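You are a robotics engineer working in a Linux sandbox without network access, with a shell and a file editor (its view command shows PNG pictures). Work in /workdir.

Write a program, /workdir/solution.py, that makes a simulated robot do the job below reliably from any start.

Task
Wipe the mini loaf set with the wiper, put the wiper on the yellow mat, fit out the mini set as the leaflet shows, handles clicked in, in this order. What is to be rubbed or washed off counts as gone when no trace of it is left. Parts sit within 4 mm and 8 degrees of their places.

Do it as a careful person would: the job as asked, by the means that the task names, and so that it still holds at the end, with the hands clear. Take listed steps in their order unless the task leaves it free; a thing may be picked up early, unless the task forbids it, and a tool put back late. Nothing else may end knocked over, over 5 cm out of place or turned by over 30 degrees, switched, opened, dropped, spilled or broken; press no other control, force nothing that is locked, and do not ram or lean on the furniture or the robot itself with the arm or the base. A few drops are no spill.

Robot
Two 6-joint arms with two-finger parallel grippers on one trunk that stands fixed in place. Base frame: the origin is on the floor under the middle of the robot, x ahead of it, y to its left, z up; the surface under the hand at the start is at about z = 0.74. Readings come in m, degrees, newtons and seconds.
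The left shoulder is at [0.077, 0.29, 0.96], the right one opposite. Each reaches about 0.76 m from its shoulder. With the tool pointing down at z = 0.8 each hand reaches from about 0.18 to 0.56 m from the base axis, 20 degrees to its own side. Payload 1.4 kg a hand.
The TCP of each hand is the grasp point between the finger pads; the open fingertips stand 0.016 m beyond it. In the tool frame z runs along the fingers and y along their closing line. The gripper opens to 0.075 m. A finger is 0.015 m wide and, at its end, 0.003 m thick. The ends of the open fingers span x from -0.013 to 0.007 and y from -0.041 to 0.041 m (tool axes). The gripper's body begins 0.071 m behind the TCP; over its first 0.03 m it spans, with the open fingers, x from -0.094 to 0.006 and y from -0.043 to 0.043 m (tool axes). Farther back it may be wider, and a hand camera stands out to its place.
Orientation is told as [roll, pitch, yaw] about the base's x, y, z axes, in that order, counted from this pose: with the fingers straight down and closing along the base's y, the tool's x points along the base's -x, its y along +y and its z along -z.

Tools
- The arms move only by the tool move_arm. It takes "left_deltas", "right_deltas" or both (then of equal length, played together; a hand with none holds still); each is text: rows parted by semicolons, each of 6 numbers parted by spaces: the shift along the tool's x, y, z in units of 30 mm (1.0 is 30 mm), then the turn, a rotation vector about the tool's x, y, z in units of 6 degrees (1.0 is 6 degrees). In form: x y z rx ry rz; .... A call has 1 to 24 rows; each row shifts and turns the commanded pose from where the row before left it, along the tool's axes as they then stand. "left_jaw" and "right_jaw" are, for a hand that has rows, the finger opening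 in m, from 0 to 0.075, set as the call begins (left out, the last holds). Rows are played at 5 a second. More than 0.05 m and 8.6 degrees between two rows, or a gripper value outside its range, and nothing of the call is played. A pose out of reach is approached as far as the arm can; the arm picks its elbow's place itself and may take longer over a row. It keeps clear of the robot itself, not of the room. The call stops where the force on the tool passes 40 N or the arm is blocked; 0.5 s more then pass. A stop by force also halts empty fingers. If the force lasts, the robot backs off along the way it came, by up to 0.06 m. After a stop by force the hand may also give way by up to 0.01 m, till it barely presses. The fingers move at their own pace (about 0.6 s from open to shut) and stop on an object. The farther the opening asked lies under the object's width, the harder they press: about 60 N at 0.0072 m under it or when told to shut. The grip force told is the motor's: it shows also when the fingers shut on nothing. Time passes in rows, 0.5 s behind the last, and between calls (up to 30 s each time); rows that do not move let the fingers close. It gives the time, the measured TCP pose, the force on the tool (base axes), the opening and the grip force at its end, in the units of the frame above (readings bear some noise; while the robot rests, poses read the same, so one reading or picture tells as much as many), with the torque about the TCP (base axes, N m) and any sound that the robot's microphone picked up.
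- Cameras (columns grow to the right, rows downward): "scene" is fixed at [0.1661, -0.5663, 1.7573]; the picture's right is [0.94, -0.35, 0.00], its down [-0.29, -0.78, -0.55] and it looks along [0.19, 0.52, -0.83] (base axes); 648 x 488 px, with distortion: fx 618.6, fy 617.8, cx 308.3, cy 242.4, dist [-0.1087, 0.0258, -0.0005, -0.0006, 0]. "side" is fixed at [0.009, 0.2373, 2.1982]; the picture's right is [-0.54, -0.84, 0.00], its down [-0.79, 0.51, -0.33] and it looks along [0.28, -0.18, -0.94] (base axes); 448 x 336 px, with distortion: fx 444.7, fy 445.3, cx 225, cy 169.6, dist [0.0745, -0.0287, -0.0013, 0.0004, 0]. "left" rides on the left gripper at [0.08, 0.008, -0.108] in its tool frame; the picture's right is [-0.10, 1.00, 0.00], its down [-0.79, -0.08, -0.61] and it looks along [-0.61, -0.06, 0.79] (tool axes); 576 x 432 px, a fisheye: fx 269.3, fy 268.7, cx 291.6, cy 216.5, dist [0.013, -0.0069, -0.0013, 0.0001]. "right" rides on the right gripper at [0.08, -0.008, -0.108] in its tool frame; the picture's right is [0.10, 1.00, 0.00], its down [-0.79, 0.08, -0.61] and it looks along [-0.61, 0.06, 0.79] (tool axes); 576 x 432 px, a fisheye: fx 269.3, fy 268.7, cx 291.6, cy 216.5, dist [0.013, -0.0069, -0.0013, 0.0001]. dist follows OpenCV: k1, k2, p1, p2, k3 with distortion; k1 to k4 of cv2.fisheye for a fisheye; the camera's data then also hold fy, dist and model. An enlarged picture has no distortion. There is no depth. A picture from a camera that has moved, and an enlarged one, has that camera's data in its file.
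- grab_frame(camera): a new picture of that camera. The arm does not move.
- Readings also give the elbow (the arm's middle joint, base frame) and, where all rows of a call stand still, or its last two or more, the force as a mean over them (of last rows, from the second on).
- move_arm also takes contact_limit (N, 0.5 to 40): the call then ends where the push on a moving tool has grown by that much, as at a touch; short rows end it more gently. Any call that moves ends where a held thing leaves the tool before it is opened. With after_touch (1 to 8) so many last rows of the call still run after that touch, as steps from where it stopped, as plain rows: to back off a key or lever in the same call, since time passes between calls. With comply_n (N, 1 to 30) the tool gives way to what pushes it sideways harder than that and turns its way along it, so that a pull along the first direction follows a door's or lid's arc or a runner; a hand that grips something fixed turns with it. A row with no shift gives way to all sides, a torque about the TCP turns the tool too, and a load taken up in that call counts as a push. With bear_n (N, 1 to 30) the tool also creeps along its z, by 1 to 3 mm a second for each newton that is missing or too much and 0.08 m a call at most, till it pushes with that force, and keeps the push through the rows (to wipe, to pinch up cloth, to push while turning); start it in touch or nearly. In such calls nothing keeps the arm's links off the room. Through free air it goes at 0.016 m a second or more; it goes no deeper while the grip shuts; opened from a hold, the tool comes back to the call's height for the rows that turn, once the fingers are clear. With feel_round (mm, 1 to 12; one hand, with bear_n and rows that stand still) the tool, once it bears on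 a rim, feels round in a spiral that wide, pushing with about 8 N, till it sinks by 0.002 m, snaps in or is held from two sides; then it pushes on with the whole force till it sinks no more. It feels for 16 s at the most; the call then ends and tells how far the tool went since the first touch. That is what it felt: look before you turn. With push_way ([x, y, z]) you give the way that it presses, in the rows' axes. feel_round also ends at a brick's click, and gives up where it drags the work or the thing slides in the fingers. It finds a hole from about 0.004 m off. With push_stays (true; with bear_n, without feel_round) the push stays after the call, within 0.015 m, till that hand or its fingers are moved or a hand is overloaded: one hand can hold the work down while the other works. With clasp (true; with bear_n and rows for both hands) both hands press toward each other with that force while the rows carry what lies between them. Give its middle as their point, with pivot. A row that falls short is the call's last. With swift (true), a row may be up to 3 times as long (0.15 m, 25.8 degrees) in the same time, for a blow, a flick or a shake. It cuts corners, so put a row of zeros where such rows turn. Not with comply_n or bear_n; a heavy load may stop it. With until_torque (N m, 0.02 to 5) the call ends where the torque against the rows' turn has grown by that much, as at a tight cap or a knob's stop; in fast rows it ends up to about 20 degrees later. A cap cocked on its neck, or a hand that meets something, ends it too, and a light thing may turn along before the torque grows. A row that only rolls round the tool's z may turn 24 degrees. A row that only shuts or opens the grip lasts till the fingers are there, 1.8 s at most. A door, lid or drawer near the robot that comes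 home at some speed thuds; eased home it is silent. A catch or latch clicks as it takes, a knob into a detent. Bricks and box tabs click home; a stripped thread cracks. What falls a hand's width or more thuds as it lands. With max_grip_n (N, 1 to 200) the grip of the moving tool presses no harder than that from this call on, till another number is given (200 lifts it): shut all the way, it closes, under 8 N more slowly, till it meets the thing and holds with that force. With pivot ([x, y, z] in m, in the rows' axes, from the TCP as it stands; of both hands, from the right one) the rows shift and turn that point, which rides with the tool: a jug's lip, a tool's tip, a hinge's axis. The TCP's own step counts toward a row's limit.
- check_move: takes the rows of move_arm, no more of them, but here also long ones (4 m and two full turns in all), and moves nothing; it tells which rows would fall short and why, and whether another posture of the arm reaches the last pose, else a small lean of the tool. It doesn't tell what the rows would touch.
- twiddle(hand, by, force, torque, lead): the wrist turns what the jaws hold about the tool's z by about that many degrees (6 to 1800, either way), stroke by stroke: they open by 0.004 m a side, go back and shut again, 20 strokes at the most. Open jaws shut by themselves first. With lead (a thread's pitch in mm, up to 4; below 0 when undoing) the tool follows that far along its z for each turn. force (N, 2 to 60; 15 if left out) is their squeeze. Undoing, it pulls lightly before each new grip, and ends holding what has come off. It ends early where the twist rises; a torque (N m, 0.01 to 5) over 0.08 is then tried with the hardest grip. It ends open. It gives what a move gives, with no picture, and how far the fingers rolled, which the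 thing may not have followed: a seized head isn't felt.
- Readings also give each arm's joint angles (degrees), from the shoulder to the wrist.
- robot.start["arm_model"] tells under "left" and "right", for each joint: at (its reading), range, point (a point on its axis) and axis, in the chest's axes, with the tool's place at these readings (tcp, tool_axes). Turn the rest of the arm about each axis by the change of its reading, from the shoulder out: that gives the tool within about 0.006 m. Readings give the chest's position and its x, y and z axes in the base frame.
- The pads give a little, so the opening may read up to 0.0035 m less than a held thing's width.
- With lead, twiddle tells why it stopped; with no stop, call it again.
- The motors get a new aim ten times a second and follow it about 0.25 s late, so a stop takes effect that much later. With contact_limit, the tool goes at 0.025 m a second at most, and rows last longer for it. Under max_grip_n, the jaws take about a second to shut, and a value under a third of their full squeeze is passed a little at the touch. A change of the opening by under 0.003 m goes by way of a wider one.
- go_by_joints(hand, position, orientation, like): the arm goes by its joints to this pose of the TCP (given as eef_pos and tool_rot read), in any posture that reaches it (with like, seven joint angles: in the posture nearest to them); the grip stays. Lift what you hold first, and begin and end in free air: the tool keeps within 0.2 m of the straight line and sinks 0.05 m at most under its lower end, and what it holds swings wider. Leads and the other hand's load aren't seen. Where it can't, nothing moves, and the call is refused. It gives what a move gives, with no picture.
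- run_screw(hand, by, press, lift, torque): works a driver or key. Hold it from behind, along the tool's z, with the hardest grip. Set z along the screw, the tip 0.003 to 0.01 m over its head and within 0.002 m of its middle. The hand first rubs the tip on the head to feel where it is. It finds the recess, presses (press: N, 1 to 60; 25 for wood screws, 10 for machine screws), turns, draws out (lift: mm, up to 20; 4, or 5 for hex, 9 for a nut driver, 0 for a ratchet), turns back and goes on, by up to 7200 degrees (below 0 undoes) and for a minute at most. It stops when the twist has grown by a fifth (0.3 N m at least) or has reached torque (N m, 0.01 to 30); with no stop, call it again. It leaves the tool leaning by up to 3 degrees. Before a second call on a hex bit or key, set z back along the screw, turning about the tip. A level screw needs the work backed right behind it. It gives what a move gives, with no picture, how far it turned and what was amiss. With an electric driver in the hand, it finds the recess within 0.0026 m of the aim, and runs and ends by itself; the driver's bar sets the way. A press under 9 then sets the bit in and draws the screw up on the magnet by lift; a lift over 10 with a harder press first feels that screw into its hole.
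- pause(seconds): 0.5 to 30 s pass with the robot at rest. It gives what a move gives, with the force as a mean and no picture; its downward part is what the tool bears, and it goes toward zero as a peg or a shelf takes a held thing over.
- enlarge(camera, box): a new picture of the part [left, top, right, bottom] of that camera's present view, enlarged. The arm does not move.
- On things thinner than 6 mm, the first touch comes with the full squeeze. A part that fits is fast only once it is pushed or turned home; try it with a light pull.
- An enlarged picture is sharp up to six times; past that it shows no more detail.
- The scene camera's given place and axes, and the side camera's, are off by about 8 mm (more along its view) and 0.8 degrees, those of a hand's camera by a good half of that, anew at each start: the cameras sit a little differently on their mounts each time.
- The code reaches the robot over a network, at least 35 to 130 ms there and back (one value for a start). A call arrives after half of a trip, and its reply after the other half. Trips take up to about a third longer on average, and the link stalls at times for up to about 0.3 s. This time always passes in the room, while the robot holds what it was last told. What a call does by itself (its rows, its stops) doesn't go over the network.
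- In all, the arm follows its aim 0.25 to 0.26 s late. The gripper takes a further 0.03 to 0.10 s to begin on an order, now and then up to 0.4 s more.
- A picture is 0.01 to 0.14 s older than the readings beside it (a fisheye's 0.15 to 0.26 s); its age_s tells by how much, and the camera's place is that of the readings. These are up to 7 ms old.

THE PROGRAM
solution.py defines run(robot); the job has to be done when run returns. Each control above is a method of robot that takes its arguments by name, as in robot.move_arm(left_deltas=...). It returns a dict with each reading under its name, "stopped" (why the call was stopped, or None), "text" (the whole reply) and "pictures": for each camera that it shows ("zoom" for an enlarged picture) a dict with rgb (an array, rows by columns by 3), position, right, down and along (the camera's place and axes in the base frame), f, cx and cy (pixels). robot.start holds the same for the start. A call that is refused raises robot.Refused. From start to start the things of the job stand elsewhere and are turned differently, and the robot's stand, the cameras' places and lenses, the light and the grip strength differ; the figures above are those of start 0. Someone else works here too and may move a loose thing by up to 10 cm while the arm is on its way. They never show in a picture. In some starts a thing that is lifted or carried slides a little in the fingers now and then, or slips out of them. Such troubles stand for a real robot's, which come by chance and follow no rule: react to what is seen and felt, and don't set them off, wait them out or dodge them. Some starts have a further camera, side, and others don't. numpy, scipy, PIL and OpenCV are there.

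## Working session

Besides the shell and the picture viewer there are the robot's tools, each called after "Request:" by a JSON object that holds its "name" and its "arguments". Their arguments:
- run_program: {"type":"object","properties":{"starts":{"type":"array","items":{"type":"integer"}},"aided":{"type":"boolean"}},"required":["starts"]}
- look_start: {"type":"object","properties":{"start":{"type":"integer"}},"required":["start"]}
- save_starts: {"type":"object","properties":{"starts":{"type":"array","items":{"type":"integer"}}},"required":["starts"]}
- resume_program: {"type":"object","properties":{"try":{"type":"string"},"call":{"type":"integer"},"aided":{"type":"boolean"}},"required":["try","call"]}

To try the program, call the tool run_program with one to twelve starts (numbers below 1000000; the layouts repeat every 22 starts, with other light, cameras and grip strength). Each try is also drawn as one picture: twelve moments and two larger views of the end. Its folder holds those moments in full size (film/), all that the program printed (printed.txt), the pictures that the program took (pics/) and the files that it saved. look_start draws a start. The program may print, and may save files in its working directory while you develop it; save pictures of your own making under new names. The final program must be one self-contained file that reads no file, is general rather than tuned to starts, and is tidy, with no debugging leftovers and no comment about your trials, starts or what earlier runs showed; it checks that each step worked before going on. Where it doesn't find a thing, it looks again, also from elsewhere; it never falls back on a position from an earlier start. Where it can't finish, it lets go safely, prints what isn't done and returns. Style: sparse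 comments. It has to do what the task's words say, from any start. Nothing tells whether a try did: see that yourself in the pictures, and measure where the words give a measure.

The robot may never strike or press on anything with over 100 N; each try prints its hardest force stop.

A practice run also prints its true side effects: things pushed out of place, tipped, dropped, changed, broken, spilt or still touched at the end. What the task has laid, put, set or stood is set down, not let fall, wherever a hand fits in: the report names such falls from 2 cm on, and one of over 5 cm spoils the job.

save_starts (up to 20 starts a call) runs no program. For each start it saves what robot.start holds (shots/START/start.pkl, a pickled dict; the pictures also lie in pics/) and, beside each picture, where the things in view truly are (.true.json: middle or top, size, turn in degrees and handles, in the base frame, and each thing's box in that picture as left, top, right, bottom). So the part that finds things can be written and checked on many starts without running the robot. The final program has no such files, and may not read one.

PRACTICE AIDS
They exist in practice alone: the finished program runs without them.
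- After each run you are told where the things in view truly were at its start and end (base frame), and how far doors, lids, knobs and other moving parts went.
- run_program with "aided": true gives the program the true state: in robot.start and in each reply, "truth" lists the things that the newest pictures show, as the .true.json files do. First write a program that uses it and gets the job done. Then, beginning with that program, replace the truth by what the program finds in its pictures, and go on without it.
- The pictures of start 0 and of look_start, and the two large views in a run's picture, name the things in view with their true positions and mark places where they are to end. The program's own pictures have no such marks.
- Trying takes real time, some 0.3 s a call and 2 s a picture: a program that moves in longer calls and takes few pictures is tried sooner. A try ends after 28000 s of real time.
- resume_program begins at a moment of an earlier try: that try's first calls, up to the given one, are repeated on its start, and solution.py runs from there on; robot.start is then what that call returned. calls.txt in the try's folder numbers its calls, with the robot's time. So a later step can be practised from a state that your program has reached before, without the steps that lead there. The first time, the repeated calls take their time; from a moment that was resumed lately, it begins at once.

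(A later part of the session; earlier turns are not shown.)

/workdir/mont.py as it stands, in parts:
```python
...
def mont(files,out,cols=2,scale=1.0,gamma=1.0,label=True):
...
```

View /workdir/tmp/a.png

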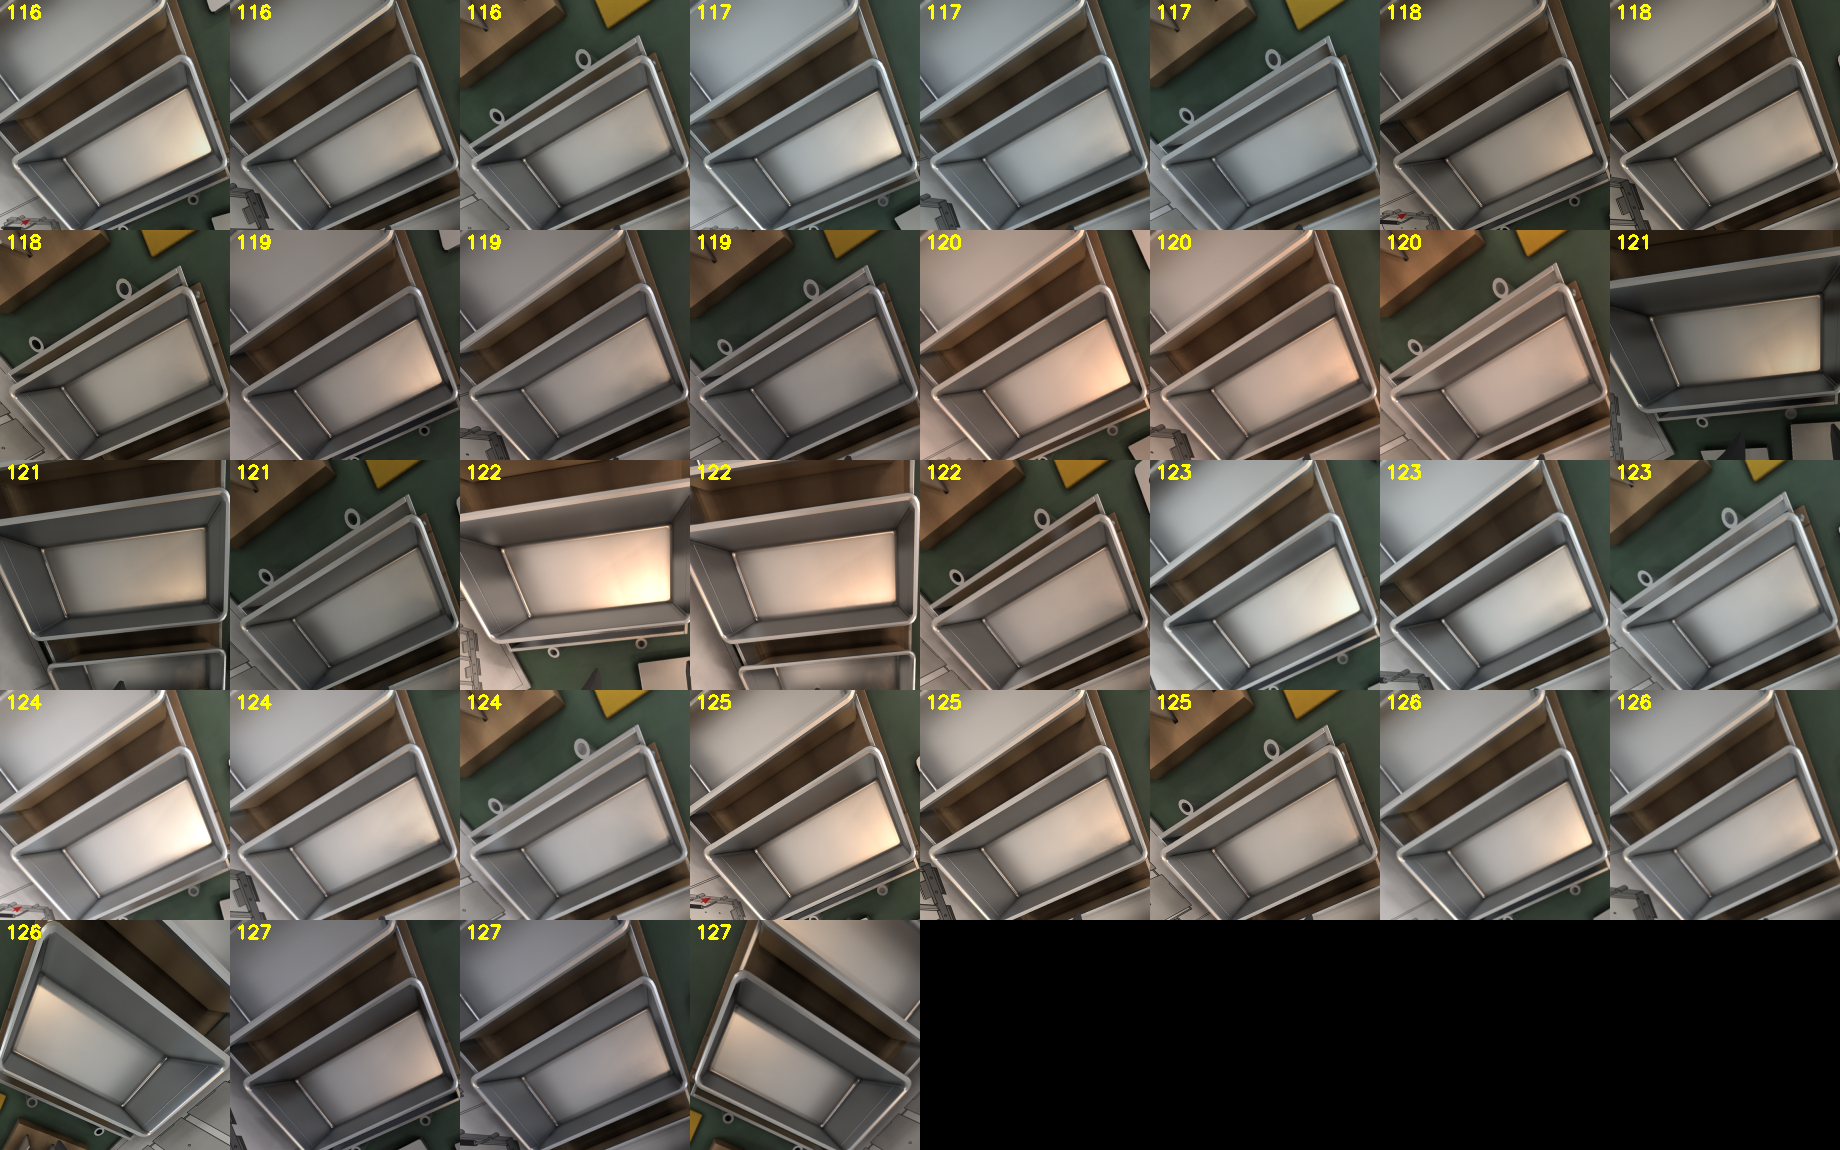

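View /workdir/tmp/b.png

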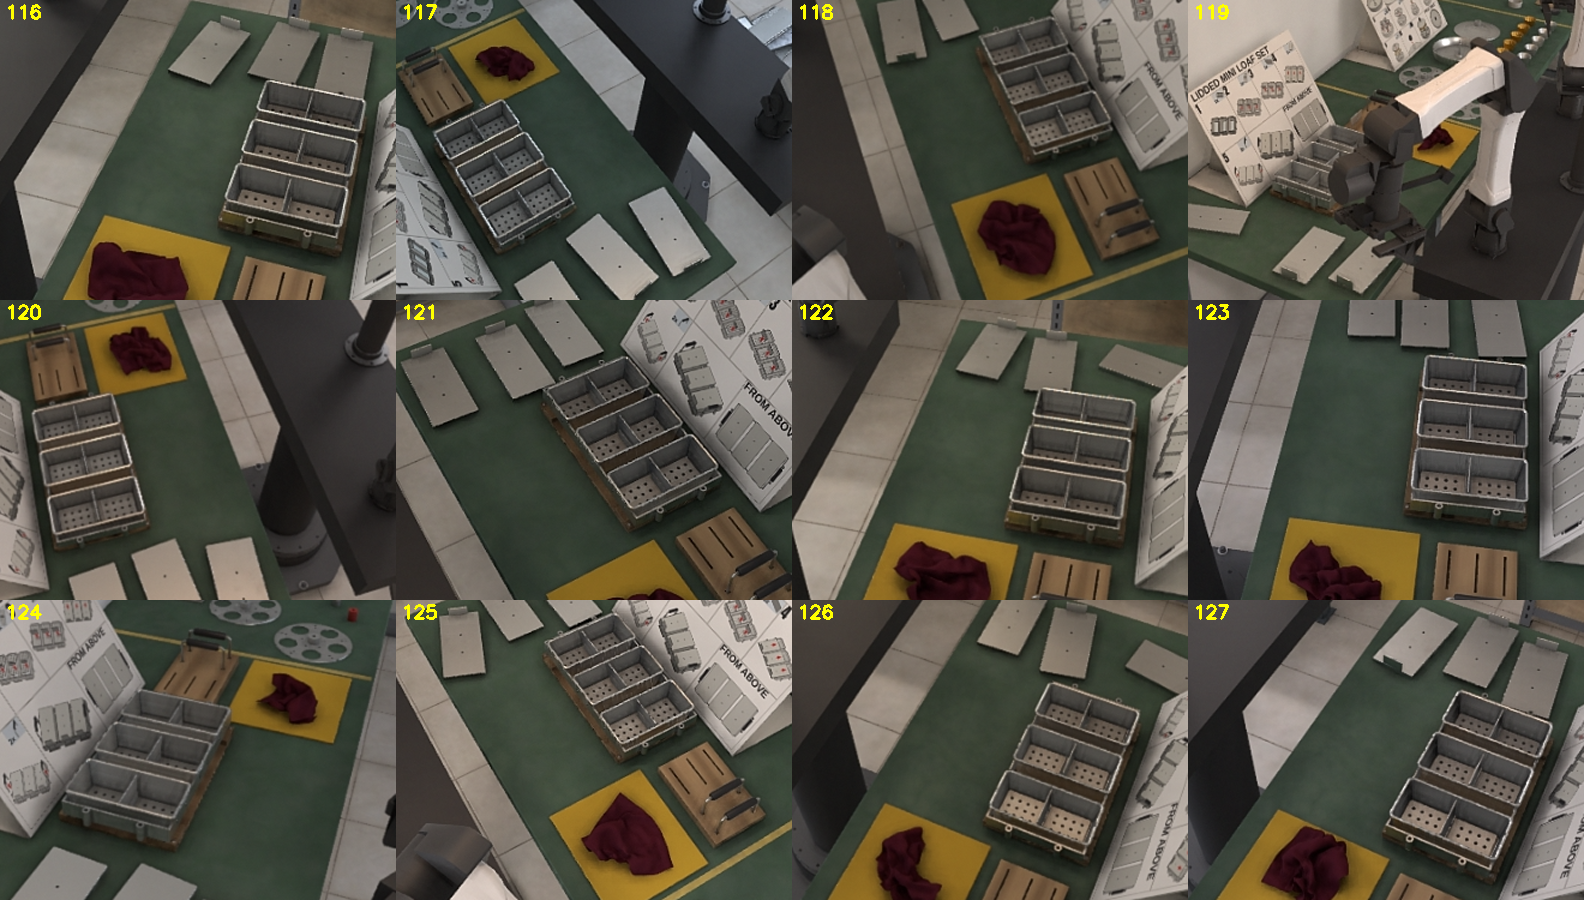

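```bash
cd /workdir; cat mont.py; cat > w/m126.py <<'E'
import glob,cv2,os
from mont import mont
num=lambda f:int(os.path.basename(f).split('_')[0])
ims=[]
for s,ns in ((126,(411,468,537,584,601,724,825,864)),(124,(376,412,419,512,568,625,667,706))):
    for n in ns:
        im=cv2.imread('/workdir/runs/043_start%d/pics/%03d_scene.png'%(s,n))
        im=cv2.resize(im,(486,366),interpolation=cv2.INTER_AREA)
        cv2.putText(im,'%d %d'%(s,n),(5,18),0,0.6,(0,255,255),2); ims.append(im)
mont(ims,'/workdir/tmp/a.png',4)
E
./py w/m126.py; ls runs/043_start126/pics | grep png | awk -F_ '$1>=580' | tr '\n' ' '; echo; ls runs/043_start126; sed -n '535,560p' runs/043_start126/calls.txt | cut -c1-220
```

```text
import sys,cv2,numpy as np
def mont(files,out,cols=2,scale=1.0,gamma=1.0,label=True):
    ims=[]
    for f in files:
        im=cv2.imread(f) if isinstance(f,str) else f
        if scale!=1: im=cv2.resize(im,None,fx=scale,fy=scale,interpolation=cv2.INTER_AREA if scale<1 else cv2.INTER_CUBIC)
        if gamma!=1: im=(255*(im/255.)**gamma).astype(np.uint8)
        if label and isinstance(f,str): cv2.putText(im,f.split('/')[-1][:-4],(5,18),0,0.6,(0,255,255),2)
        ims.append(im)
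    h=max(i.shape[0] for i in ims); w=max(i.shape[1] for i in ims)
    ims=[cv2.copyMakeBorder(i,0,h-i.shape[0],0,w-i.shape[1],0) for i in ims]
    while len(ims)%cols: ims.append(ims[0]*0)
    cv2.imwrite(out,np.vstack([np.hstack(ims[r:r+cols]) for r in range(0,len(ims),cols)]))
if __name__=='__main__':
    mont(sys.argv[5:],sys.argv[1],int(sys.argv[2]),float(sys.argv[3]),float(sys.argv[4]))
580_zoom.png 584_scene.png 587_right.png 588_zoom.png 601_scene.png 604_right.png 607_right.png 611_right.png 614_right.png 617_right.png 620_right.png 624_right.png 625_zoom.png 628_right.png 629_zoom.png 638_right.png 639_zoom.png 642_zoom.png 651_right.png 652_zoom.png 659_left.png 660_zoom.png 671_left.png 672_zoom.png 676_zoom.png 688_left.png 689_zoom.png 693_zoom.png 702_left.png 703_zoom.png 709_right.png 710_zoom.png 713_right.png 714_zoom.png 719_left.png 720_zoom.png 724_scene.png 727_right.png 730_right.png 734_right.png 737_right.png 740_right.png 743_right.png 746_right.png 749_right.png 754_right.png 757_right.png 758_zoom.png 761_right.png 762_zoom.png 772_right.png 773_zoom.png 777_zoom.png 786_right.png 787_zoom.png 794_left.png 795_zoom.png 806_left.png 807_zoom.png 811_zoom.png 821_left.png 822_zoom.png 825_scene.png 828_right.png 829_zoom.png 838_right.png 839_zoom.png 843_zoom.png 853_right.png 854_zoom.png 857_right.png 861_left.png 864_scene.png 
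calls.txt
film
film.png
pics
printed.txt
solution.py
535 858.3 s pause
536 858.5 s grab_frame
537 863.0 s move_arm
538 864.2 s pause
539 864.3 s grab_frame
540 864.8 s enlarge
541 866.4 s move_arm
542 867.5 s move_arm
543 868.9 s move_arm
544 869.9 s move_arm
545 871.1 s move_arm
546 872.1 s move_arm
547 873.6 s move_arm
548 875.0 s move_arm
549 876.6 s move_arm
550 877.4 s go_by_joints
551 881.5 s move_arm
552 882.6 s pause
553 882.7 s grab_frame
554 887.1 s move_arm
555 888.2 s pause
556 888.4 s grab_frame
557 893.8 s move_arm
558 894.9 s pause
559 895.0 s grab_frame
560 900.8 s move_arm
```

View /workdir/tmp/a.png

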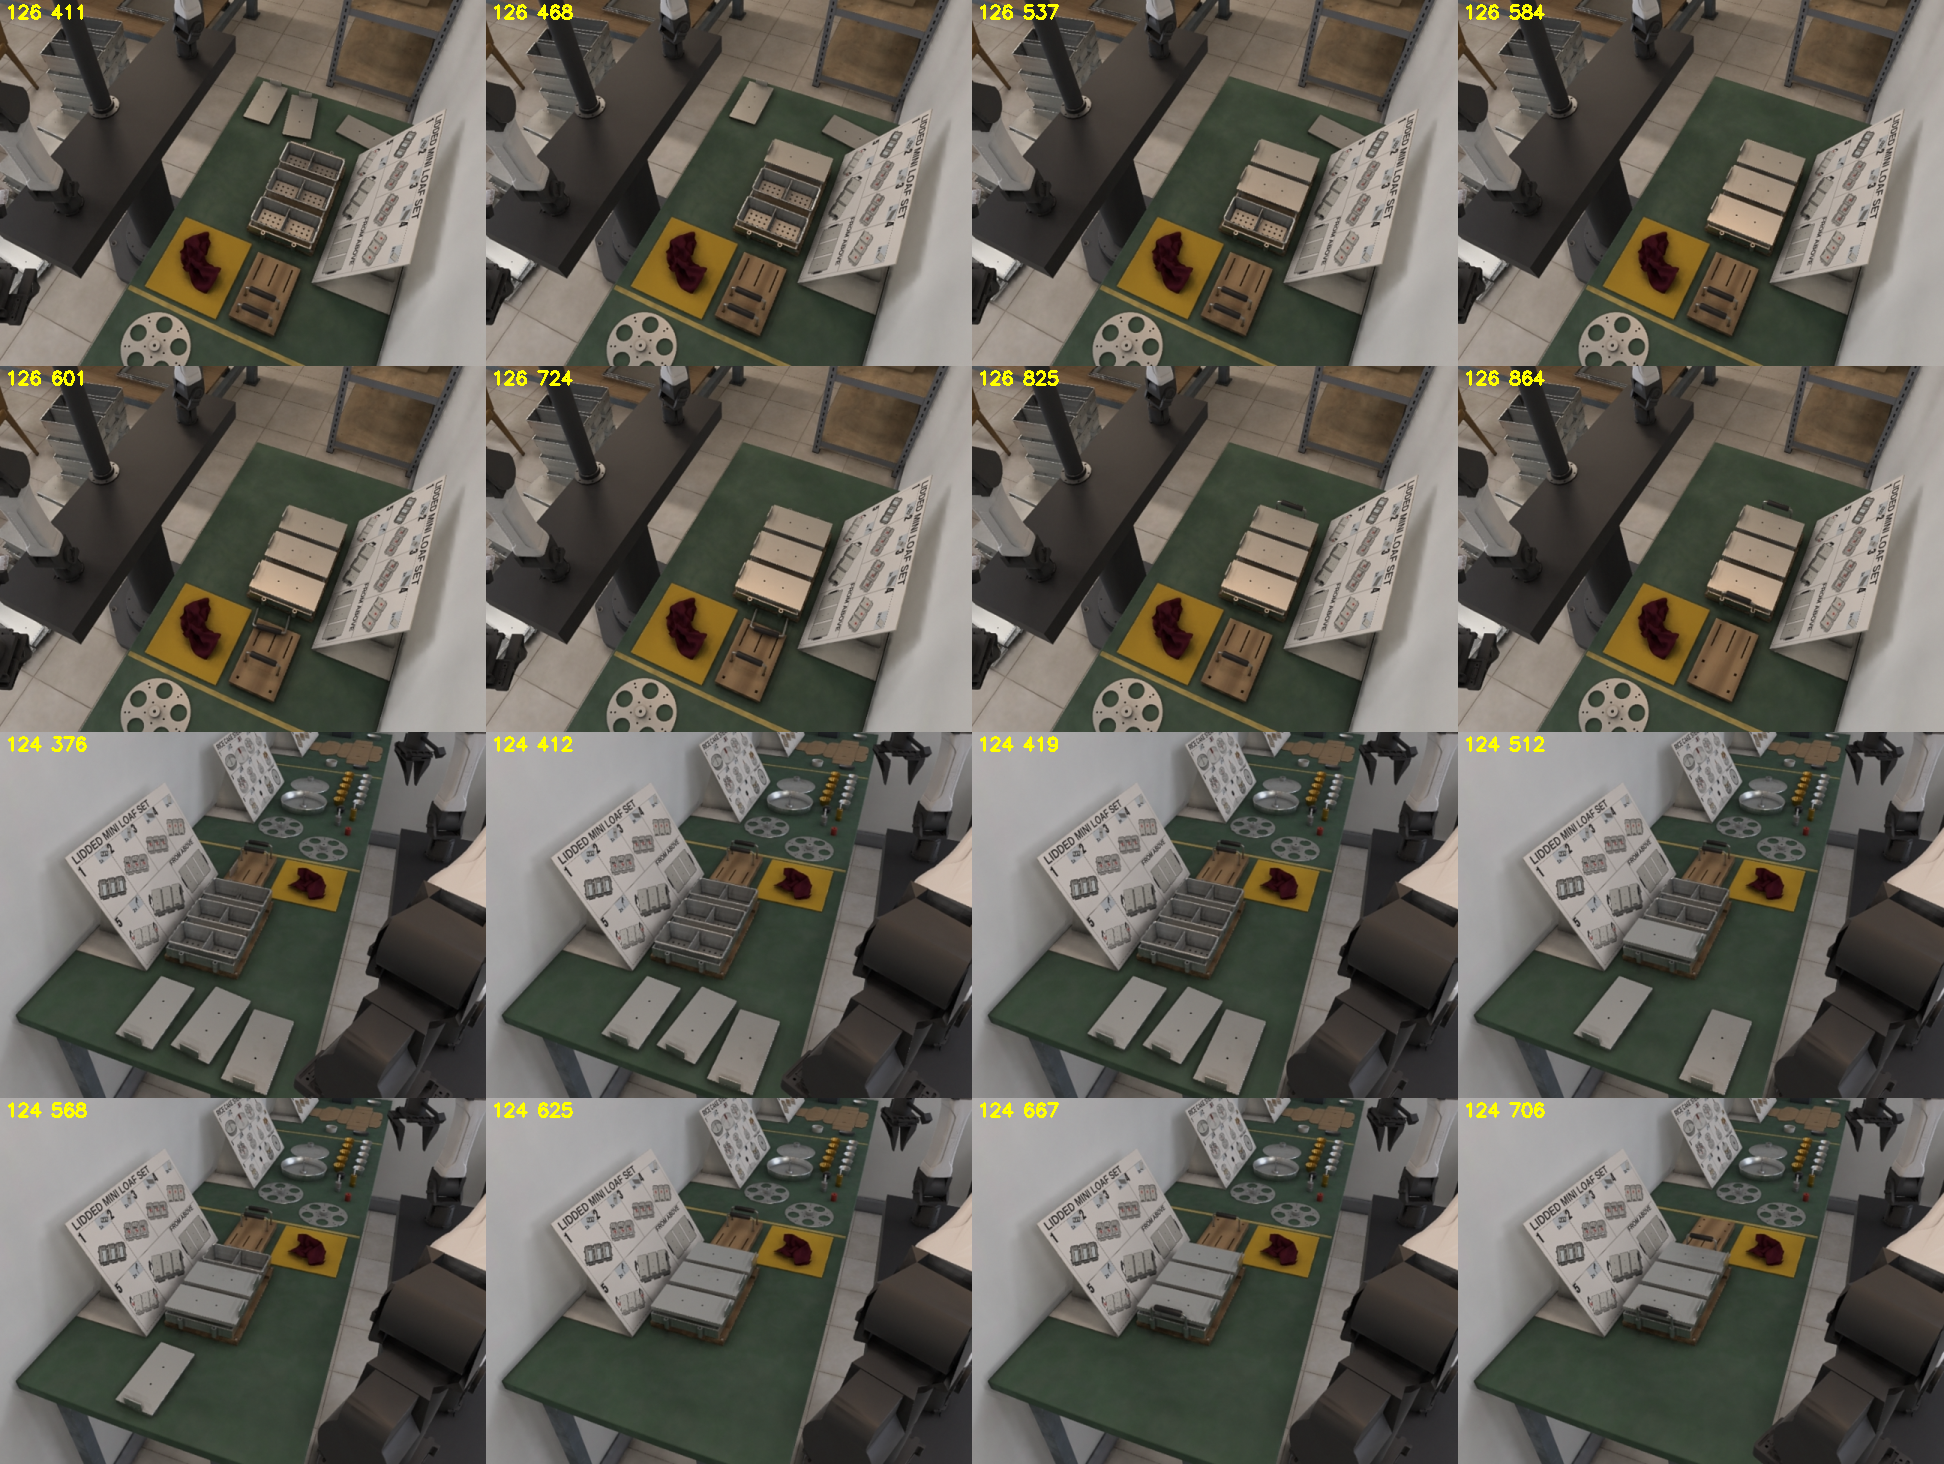

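```bash
cd /workdir; P=runs/043_start126/pics; ./py mont.py tmp/a.png 5 0.62 0.8 $P/587_right.png $P/604_right.png $P/620_right.png $P/624_right.png $P/628_right.png $P/638_right.png $P/651_right.png $P/659_left.png $P/671_left.png $P/688_left.png $P/702_left.png $P/709_right.png $P/713_right.png $P/719_left.png $P/727_right.png $P/757_right.png $P/772_right.png $P/786_right.png $P/806_left.png $P/821_left.png; ls runs/043_start124/pics | grep png | awk -F_ '$1>=376 && $1<=515' | tr '\n' ' '
```

```text
376_scene.png 380_right.png 381_zoom.png 390_right.png 391_zoom.png 396_zoom.png 407_right.png 408_zoom.png 412_scene.png 415_left.png 416_zoom.png 419_scene.png 422_left.png 425_left.png 428_left.png 431_left.png 436_left.png 440_left.png 444_left.png 447_left.png 450_left.png 453_left.png 454_zoom.png 457_left.png 458_zoom.png 468_left.png 469_zoom.png 476_left.png 477_zoom.png 481_left.png 482_zoom.png 490_left.png 491_zoom.png 499_left.png 500_zoom.png 507_left.png 508_zoom.png 512_scene.png 515_left.png 
```

View /workdir/tmp/a.png

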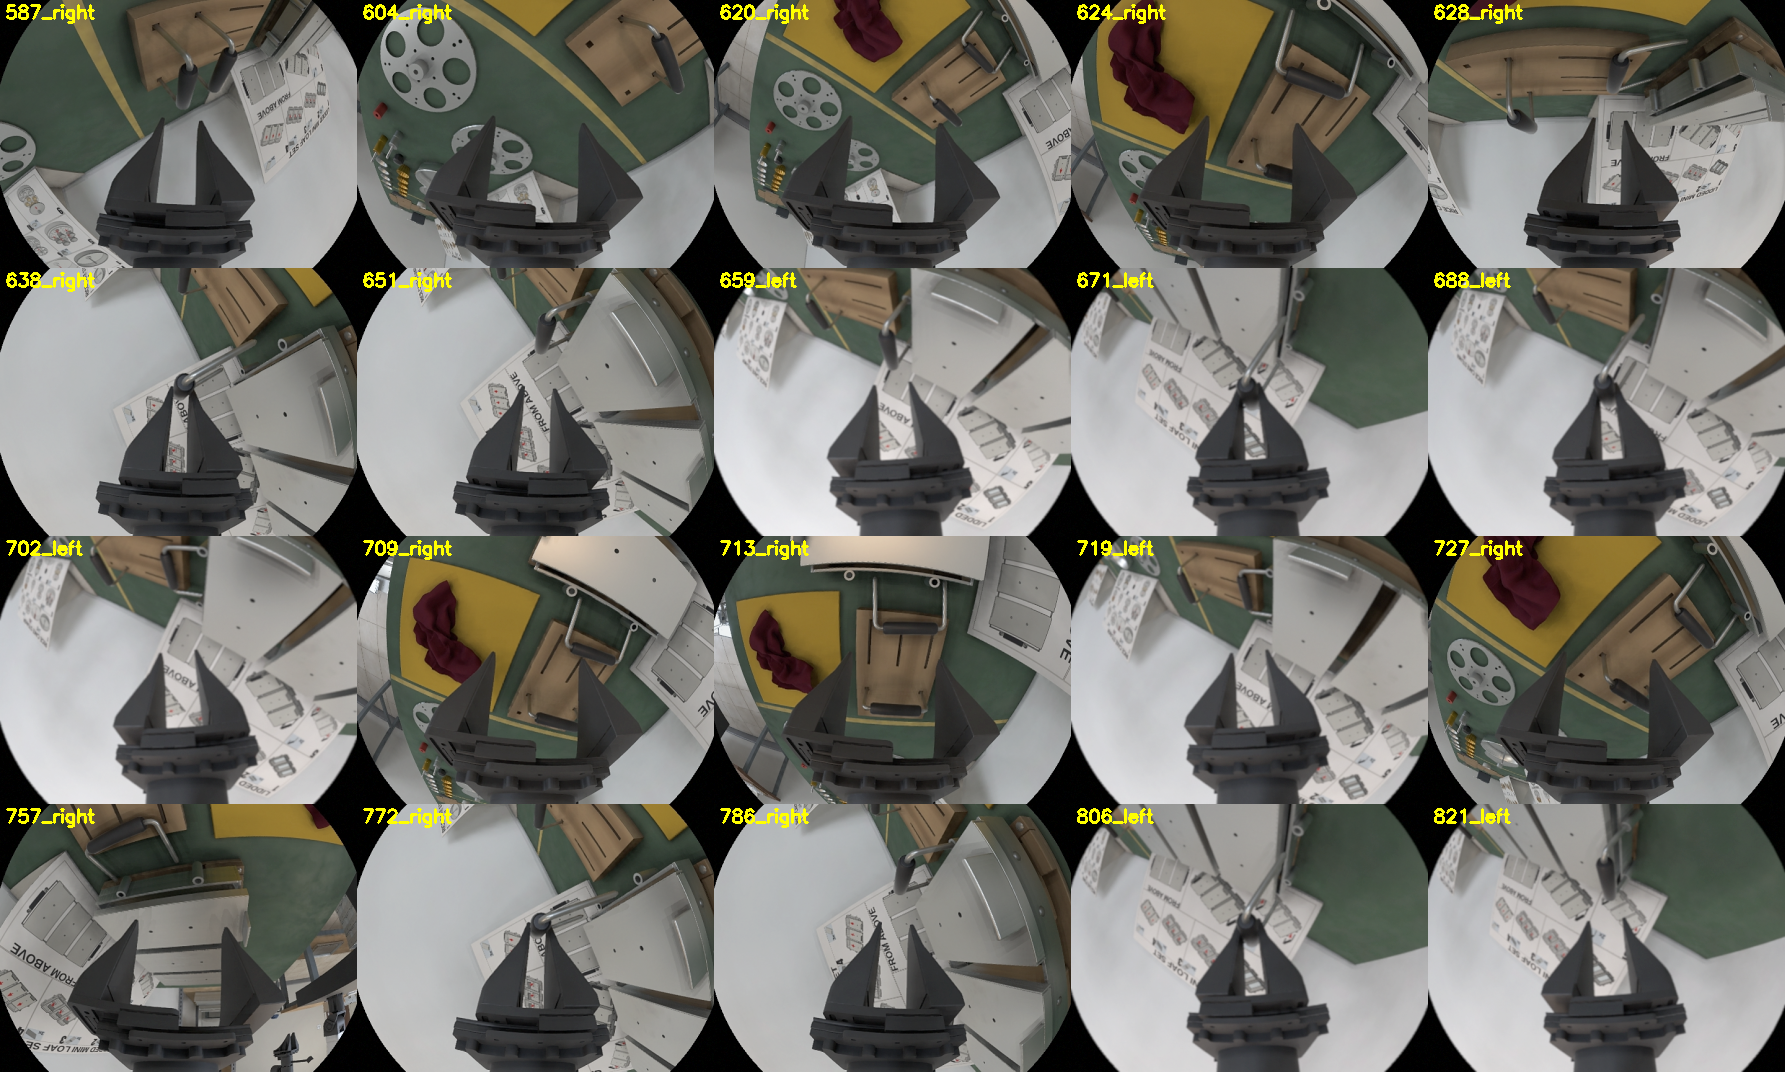

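```bash
cd /workdir; P=runs/043_start124/pics; ./py mont.py tmp/a.png 5 0.62 0.8 $P/415_left.png $P/422_left.png $P/436_left.png $P/450_left.png $P/453_left.png $P/457_left.png $P/468_left.png $P/476_left.png $P/490_left.png $P/507_left.png; ls runs/043_start126/pics | grep png | awk -F_ '$1>=290 && $1<=415' | tr '\n' ' '; grep -n "^def \|^class \|^    def " solution.py | wc -l; wc solution.py
```

```text
300_right.png 301_zoom.png 308_left.png 309_zoom.png 317_left.png 318_zoom.png 323_zoom.png 333_left.png 334_zoom.png 339_scene.png 343_right.png 344_zoom.png 352_right.png 353_zoom.png 358_zoom.png 369_right.png 370_zoom.png 374_scene.png 378_right.png 379_zoom.png 389_right.png 390_zoom.png 395_zoom.png 406_right.png 407_zoom.png 411_scene.png 414_left.png 415_zoom.png 226
  2148  12849 101882 solution.py
```

View /workdir/tmp/a.png

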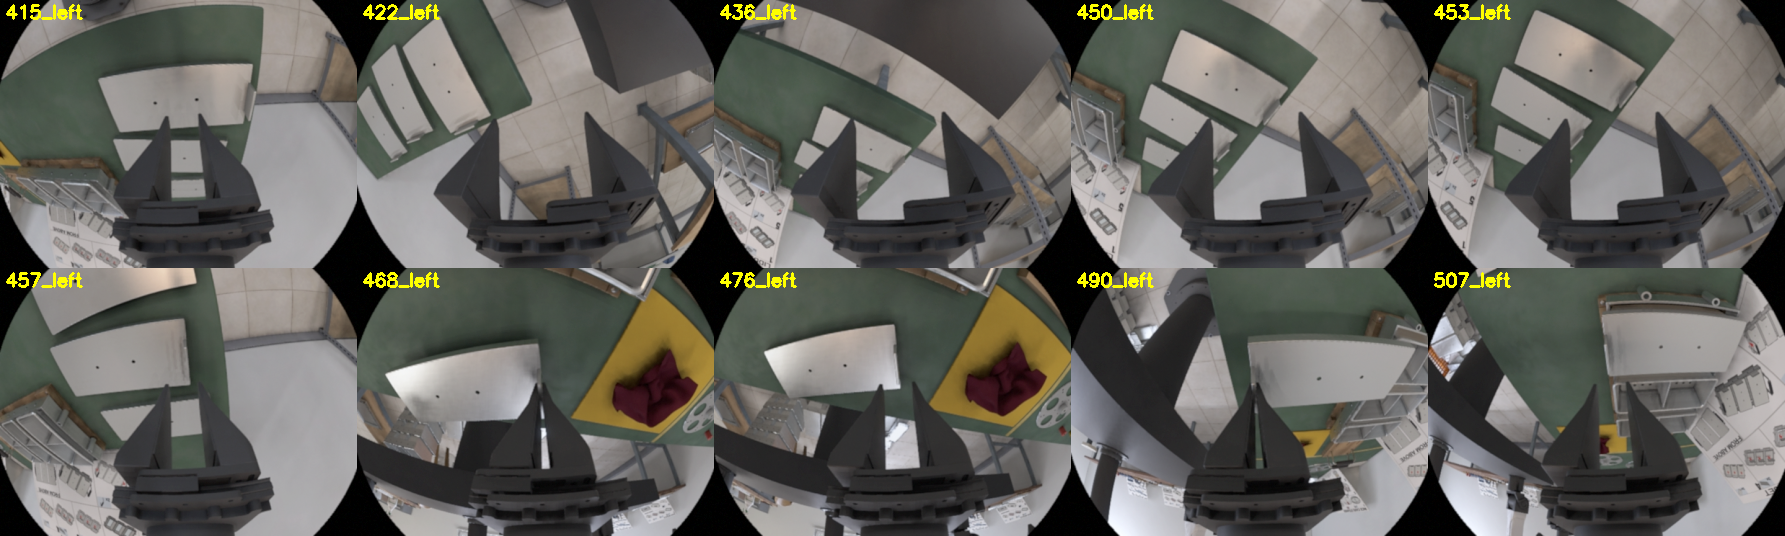

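```bash
cd /workdir; ls src; wc -l src/*; grep -n "divider" -i src/*.py | head -60
```

```text
a_geom.py
b_vision.py
c_shapes.py
d_belief.py
e_arm.py
f_kinds.py
g_cell.py
h_hands.py
i_wipe.py
j_job.py
k_run.py
z_dev.py
   124 src/a_geom.py
   406 src/b_vision.py
   165 src/c_shapes.py
    90 src/d_belief.py
   237 src/e_arm.py
    76 src/f_kinds.py
   192 src/g_cell.py
   373 src/h_hands.py
   253 src/i_wipe.py
   258 src/j_job.py
    14 src/k_run.py
   170 src/z_dev.py
  2358 total
src/c_shapes.py:94:def divider_shape():
src/c_shapes.py:130:    for shape, places in ((divider_shape(), SLOTS), (handle_shape(), HOLES)):
src/d_belief.py:65:        return self.kind is DIVIDER and self.holder is not None and tilt_of(self.place) < 15
src/f_kinds.py:32:    """Grips across a divider's upper corners."""
src/f_kinds.py:51:DIVIDER = Kind('divider', divider_shape(), ROUND,
src/g_cell.py:28:        self.floors, self.dividers, self.lids = ([Thing(kind) for _ in range(3)] for kind in (FLOOR, DIVIDER, LID))
src/h_hands.py:250:        seats = self.free_seats(kind) if kind in (DIVIDER, HANDLE) else []
src/h_hands.py:251:        if kind is DIVIDER or seats and thing.holder:
src/j_job.py:9:IN_SLOT = {DIVIDER: spread([0.8, 0.8, 0.4], [0.4, 4, 1.2]), HANDLE: spread([0.7, 0.7, 0.3], [4, 0.3, 1])}
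src/j_job.py:44:        for thing, place in zip(self.dividers + self.handles, np.r_[SLOTS, HOLES]):
src/j_job.py:63:        """Brings a divider into its slot or a handle into its sockets, trying round the place until it goes in."""
src/j_job.py:66:        self.carry(route, route.at(z=depth + (35 if thing.kind is DIVIDER else 25)))
src/j_job.py:68:            if thing.kind is DIVIDER:
src/j_job.py:213:    def fit_dividers(self):
src/j_job.py:218:        self.fit_all(self.dividers, slots, rack, self.set_down)
src/k_run.py:6:             ('the false floors', job.fit_floors), ('the dividers', job.fit_dividers), ('the lids', job.fit_lids),
src/z_dev.py:139:    names = {'loaf set': 'mini loaf set', 'false floor': 'pierced false floor', 'lid': 'mini sliding lid', 'divider': 'tin divider', 'handle': 'carrying handle', 'mat': 'yellow mat'}
```

```bash
cd /workdir; P=runs/043_start126/pics; ./py mont.py tmp/a.png 3 1 0.75 $P/334_zoom.png $P/370_zoom.png $P/407_zoom.png $P/333_left.png $P/369_right.png $P/406_right.png; sed -n 1,135p src/j_job.py; sed -n 205,258p src/j_job.py; sed -n 40,135p src/c_shapes.py
```

```text
# ---------------------------------------------------------------- fitting out

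FLOOR_Z, LID_Z, NOSE = TIN_Z + 6, 50.0, 84.5
RACK_DEPTH, SLOT_DEPTH, SOCKET_DEPTH = 14.0, 17.8, 22.0
CREEP = 0.7  # the fingertips creep outward as they press down
IN_SET = spread([1.2, 1.2, 0.7], [0.8, 0.8, 1.2])
IN_SLOT = {DIVIDER: spread([0.8, 0.8, 0.4], [0.4, 4, 1.2]), HANDLE: spread([0.7, 0.7, 0.3], [4, 0.3, 1])}


def both_ways(T):
    return np.array([T, T @ HALF_TURN])


def rises(*mm):
    return offset(z=np.array(mm))


class Job(Wiper):

    def survey(self):
        things = [self.set, *self.floors, self.rack, *self.lids]
        self.rack.shape = loaded_rack_shape()
        if not self.find(things):
            missing = {thing.name for thing in things if thing.place is None} or {'mat'}
            raise Stuck('not found: ' + ', '.join(missing))
        # what a far camera has shown is only a first idea
        for thing in things:
            self.doubt(thing, spread([12, 12, 0], [0, 0, 2.5]) if thing is self.set else spread([4, 4, 0], [0, 0, 1]))
        for floor in self.floors:
            if Room([self.mat], 0).clearance(floor.points()) < 6:
                self.doubt(floor, spread([1, 1, 2], [2.5, 1.5, 0]))
        for arm in self.arms:
            middle = self.set.pose[1, 3] / 2
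            for x, y, z, yaw, lean, jaw in ((0.4, 0.12, 0.92, -15, 10, 0.075), (0.48, 0.04, 0.88, -80, 25, 0.03)):
                self.travel(arm, tool([x, middle + y * arm.side, z], yaw * arm.side, lean), jaw)
                view = self.picture(arm)
                self.see_fingers(view)
                for thing in things:
                    if view.in_sight(apply(inv(arm.camera), thing.points())).mean() > 0.4:
                        self.see(view, thing)
        self.rack.shape = RACK.shape
        for thing, place in zip(self.dividers + self.handles, np.r_[SLOTS, HOLES]):
            self.put(thing, place, IN_SLOT[thing.kind], self.rack)
        corners = [apply(thing.pose, thing.shape.corners()).reshape(-1, 3) for thing in (self.mat, *things[1:])]
        self.bounds = ConvexHull(np.concatenate(corners)[:, :2]).equations

    def lower(self, route, *heights, x=0.0, y=0.0):
        for z in heights:
            route.arm.line(route.at(x, y, z), step=9)
            note('lower', route.thing.name, z, route.miss(), route.arm.force)  # dev
            self.check(route.arm)

    def press(self, route, z, x=0.0, y=0.0, newtons=0.0):
        """Aims below what the thing may meet, and tells how high it stays."""
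        route.arm.line(route.at(x, y, z), step=5, free=False, force=-newtons * UP)
        note('press', route.thing.name, z, newtons, route.miss(), route.arm.force)  # dev
        self.check(route.arm)
        return route.miss()[2]

    def enter(self, route):
        """Brings a divider into its slot or a handle into its sockets, trying round the place until it goes in."""
        arm, thing, depth = route.arm, route.thing, route.place.depth
        shifts = [(0, 0), (0, 0), (1.6, 0), (-1.6, 0), (0, 2), (0, -2), (3, 0), (-3, 0)]
        self.carry(route, route.at(z=depth + (35 if thing.kind is DIVIDER else 25)))
        for x, y in shifts:
            if thing.kind is DIVIDER:
                self.lower(route, depth + 15, x=x, y=y)
            arm.reach(route.at(x, y, depth + 8), 1.5, 2)
            self.check(arm)
            self.doubt_grip(thing, 0.7)
            view = self.picture(arm, np.r_[thing.points(), thing.points() - 0.014 * UP])
            self.see(view, thing)
            self.see(view, route.place.holder)
            self.lower(route, depth + 4, depth + 1.5, x=x, y=y)
            if self.press(route, depth - 12, x, y) < depth - 5:
                self.press(route, -2, x / 2, y / 2)
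                return True
        return False

    def set_down(self, route):
        """Puts a thing on the table, into a tin, a slot or the rack; False where it is still held."""
        kind, in_tin = route.thing.kind, route.place.holder is not None
        if route.place.depth:
            if not self.enter(route):
                return False
            self.release(route, IN_SLOT[kind])
        else:
            self.carry(route, route.at(z=62 if in_tin else 25))
            self.lower(route, *(25, 8) if in_tin else (6,), x=-CREEP)
            self.press(route, -4, -CREEP)
            self.release(route, IN_SET if in_tin else carried(ON_TABLE, inv(kind.rest)))
        return True

    def put_back(self, route):
        place = Place(None, route.source[None])
        for seat in self.free_seats(route.thing.kind):
            if gap(seat.origin @ seat.poses[0], route.source)[0] < 8:
                place = seat
        route.place, route.end = place, route.start
        route.pose = min(place.poses, key=lambda pose: gap(place.origin @ pose, route.source)[1])
        if not self.set_down(route):
            self.release(route, IN_SLOT[route.thing.kind])

    def slide_lid(self, route):
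        """Hooks the lid's nose, which has no lips, over the rim from one side, and pushes the lid home from there."""
        arm, lid = route.arm, route.thing

        def nose(x, y, z, dip=2.0, roll=0.0):
            slant = turn('x', roll) @ turn('y', dip)
            return route.place.origin @ route.pose @ offset(x, y, z, slant) @ offset(-NOSE) @ inv(lid.place)

        def nose_at():
            self.check(arm)
            note('nose', mmdeg(inv(route.place.origin @ route.pose) @ lid.pose @ offset(NOSE)), arm.force)  # dev
            return apply(inv(route.place.origin @ route.pose) @ lid.pose, [NOSE * MM, 0, 0]) / MM

        def hook(x, side):
            arm.line(nose(x, 3.5 * side, 22, roll=-5 * side))
            arm.reach(nose(x, 3.5 * side, 14, roll=-5 * side), 2)
            nose_at()  # dev
            arm.line(nose(x, 3.5 * side, 0, roll=-5 * side), step=4, free=False)
            nose_at()  # dev
            arm.line(nose(x, -6 * side, -1, roll=-5 * side), nose(x, -4 * side, -4), nose(x, 0, -5), step=3, free=False)
            self.look_held(arm)
            if abs(nose_at()[2]) < 3.5:
                arm.line(nose(-55, 0, -5, 1.5), nose(-40, 0, -4, 1), step=6, free=False)
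                if nose_at()[0] > -52:
                    return True
            arm.line(nose(x - 8, 0, 0), nose(x - 8, 0, 18), step=6, free=False)
            self.look_held(arm)
            return False

        if not route.engaged():
                self.fit(things, goal, insert)

    def fit_floors(self):
        tilts = np.array([0, -3, 3, -6, 6])
        slants = offset(z=70 * np.sin(np.radians(np.abs(tilts))), R=turn('y', tilts))
        tins = [Place(self.set, both_ways(offset(0, tin, TIN_Z)), rises(0, 25, 62), slants) for tin in TINS]
        self.fit_all(self.floors, tins, [], self.set_down)

    def fit_dividers(self):
        floors = sorted((floor.place for floor in self.floors), key=lambda T: -T[1, 3])
        slots = [Place(self.set, both_ways(flat(*T[:2, 3], yaw_of(T), FLOOR_Z * MM)), rises(0, 22, 53), SLANTS, SLOT_DEPTH, 10)
                 for T in floors]
        rack = [Place(self.rack, both_ways(T), LIFT, SLANTS, RACK_DEPTH, 10) for T in SLOTS]
        self.fit_all(self.dividers, slots, rack, self.set_down)

    def fit_lids(self):
        way = offset(np.array([0, 0, -85, -154]), 0, np.array([48, 0, 0, 25]))
        self.fit_all(self.lids, [Place(self.set, offset(0, tin, LID_Z)[None], way) for tin in TINS], [], self.slide_lid)

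    def fit_handles(self):
        ends = [Place(self.set, both_ways(offset(0, y, SOCKET_Z - SOCKET_DEPTH)), rises(0, 22, 48), depth=SOCKET_DEPTH)
                for y in (SOCKET_Y, -SOCKET_Y)]
        rack = [Place(self.rack, both_ways(T), depth=RACK_DEPTH, play=10) for T in HOLES]
        self.fit_all(self.handles, ends, rack, self.click_handle)

    def review(self):
        """Looks at what shows of the finished work, and mends what has come out of place."""
        shown = sorted(self.lids + self.handles, key=lambda thing: thing.pose[1, 3])
        for unseen in (shown[:3], shown[3:]):
            for thing in unseen:
                self.doubt(thing, IN_SET)
            for arm in self.overlooks(np.concatenate([thing.points() for thing in unseen]), 2, *unseen):
                view = self.picture(arm)
                self.see(view, self.set)
                unseen = [thing for thing in unseen if not self.see(view, thing)]
                if not unseen:
                    break
            for thing in unseen:
                self.recover(thing)
        for thing in shown:
            thing.done = any(seat.holder is self.set and seat.holds(thing) for seat in self.seats[thing.kind])
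        note('REVIEW', [thing.done for thing in self.lids + self.handles])  # dev
        self.fit_lids()
        self.fit_handles()
        self.stow_cloth()

    def withdraw(self):
        """Lowers what is still held onto what lies under it, and takes the hands away."""
        for arm in self.arms:
            if arm.held:
                P = apply(arm.held.pose, arm.held.shape.rims())
                arm.line(raised(arm.pose, (self.room().heights(P * [1, 1, 0]) - P[:, 2]).max() / MM), step=9, free=False)
                self.drop(arm.held)
        self.park(*self.arms)
            s.ring((x, y, SOCKET_Z), 3.0, 'socket', 8)
            s.line((x, y, SOCKET_Z - 22), (x, y, SOCKET_Z - 2), 'socket', 5.1, n=4)
            s.line((np.sign(x) * 80.3, k * 147, 22), (np.sign(x) * 80.3, k * 147, SOCKET_Z), 'strap', n=5)
            s.box(x - 3.5, x + 3.5, k * 147, k * 155.5, 20, SOCKET_Z)
    s.band(oblong(-80.3, 80.3, -147, 147, 22), oblong(-80.3, 80.3, -147, 147, SOCKET_Z))
    return s


def floor_shape():
    s = Shape()
    for k in (-1, 1):
        s.line((-67, k * 26.9, 6), (67, k * 26.9, 6), 'edge', n=26)
        s.line((k * 70, -24, 6), (k * 70, 24, 6), 'edge', n=12)
        for x in (18, 32, 46, 60):
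            for y in (-14, 0, 14):
                s.ring((k * x, y, 6), 2.55, 'hole', 6)
        s.line((k * 4.5, -20, 23.8), (k * 4.5, 20, 23.8), 'cheek', n=10)
        for y in (-20, 20):
            s.line((k * 4.5, y, 6), (k * 4.5, y, 23.8), 'cheek', n=4)
    s.box(-4.5, 4.5, -20, 20, 6, 23.8)
    s.face(*oblong(-70, 70, -26.9, 26.9, 6))
    s.solid(-70, 70, -26.9, 26.9, 0, 6)
    return s


def lid_shape():
    s = Shape()
    for k in (-1, 1):
        s.line((-84, k * 41.9, 9.4), (84.5, k * 41.9, 9.4), 'edge', n=32)
        s.line((-84, k * 41.9, 0), (84.5, k * 41.9, 0), 'foot', n=16)
        s.line((84.5, k * 41.9, 1), (84.5, k * 41.9, 8.4), 'foot', n=3)
        s.line((-84, k * 20, 9.4), (-84, k * 41.9, 9.4), 'edge', n=6)
        for x in (-83.6, -81.1):
            s.line((x, k * 20, 10.4), (x, k * 20, 28.3), 'tab', n=4)
    s.line((84.5, -41.9, 9.4), (84.5, 41.9, 9.4), 'edge', n=24)
    for x in (-83.6, -81.1):
        s.line((x, -20, 29.3), (x, 20, 29.3), 'tab', n=8)
    for x in (-22.6, 25.4):
        s.ring((x, 0, 9.4), 1.85, 'hole', 8)
    s.box(-84, 84.5, -41.9, 41.9, 0, 9.4)
    s.box(-83.6, -81.1, -20, 20, 9.4, 29.3)
    return s


def rack_shape():
    s = Shape()
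    for z, tag, n in ((0, 'foot', 12), (18, 'edge', 24)):
        c = oblong(-55, 55, -130.7, 41, z)
        for i in range(4):
            s.line(c[i - 1], c[i], tag, n=n)
    s.box(-55, 55, -130.7, 41, 0, 18)
    return s


def divider_shape():
    s = Shape()
    for x in (-0.8, 0.8):
        c = [(x, -27.7, 0), (x, 27.7, 0), (x, 31.4, 40), (x, -31.4, 40)]
        for i in range(4):
            s.line(c[i - 1], c[i], 'edge', n=16 if i % 2 else 12)
    for _, y, z in c:
        s.line((-0.5, y, z), (0.5, y, z), 'corner', n=5)
    s.block(oblong(-0.8, 0.8, -27.7, 27.7, 0), oblong(-0.8, 0.8, -31.4, 31.4, 40))
    s.solid(-0.8, 0.8, -31.4, 31.4, 0, 40)
    return s


def handle_shape():
    s, end, core = Shape(), Shape(), Shape()
    end.ring((0, 0, 0), 5.5, 'end', 20)
    core.block(oblong(-29.5, 29.5, -6, 6, -3.3), oblong(-29.5, 29.5, -6, 6, 3.3))
    for x in (-SOCKET_X, SOCKET_X):
        s.line((x, 0, 4), (x, 0, 52), 'leg', 2.35, n=12)
        s.ring((x, 0, 0), 1.0, 'tip', 16)
        s.block(oblong(x - 0.6, x + 0.6, -0.6, 0.6, 0), oblong(x - 1.7, x + 1.7, -1.7, 1.7, 3))
        s.add(end, offset(31 * np.sign(x), 0, BAR_Z, turn('y', 90)))
    s.line((-28, 0, BAR_Z), (28, 0, BAR_Z), 'grip', 7.4, n=12)
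    for roll in (0, 60, 120):
        s.add(core, offset(z=BAR_Z, R=turn('x', roll)))
    s.solid(-42, 42, -2.4, 2.4, 0, 63)
    s.solid(-31, 31, -7, 7, 54, 68)
    return s


SLOTS = offset(np.array([-38, 0, 38]), 0, 4)
HOLES = offset(0, np.array([-70, -112]), 4)


def loaded_rack_shape():
    s = rack_shape()
    for shape, places in ((divider_shape(), SLOTS), (handle_shape(), HOLES)):
        for T in places:
            s.add(shape, T)
    return s
```

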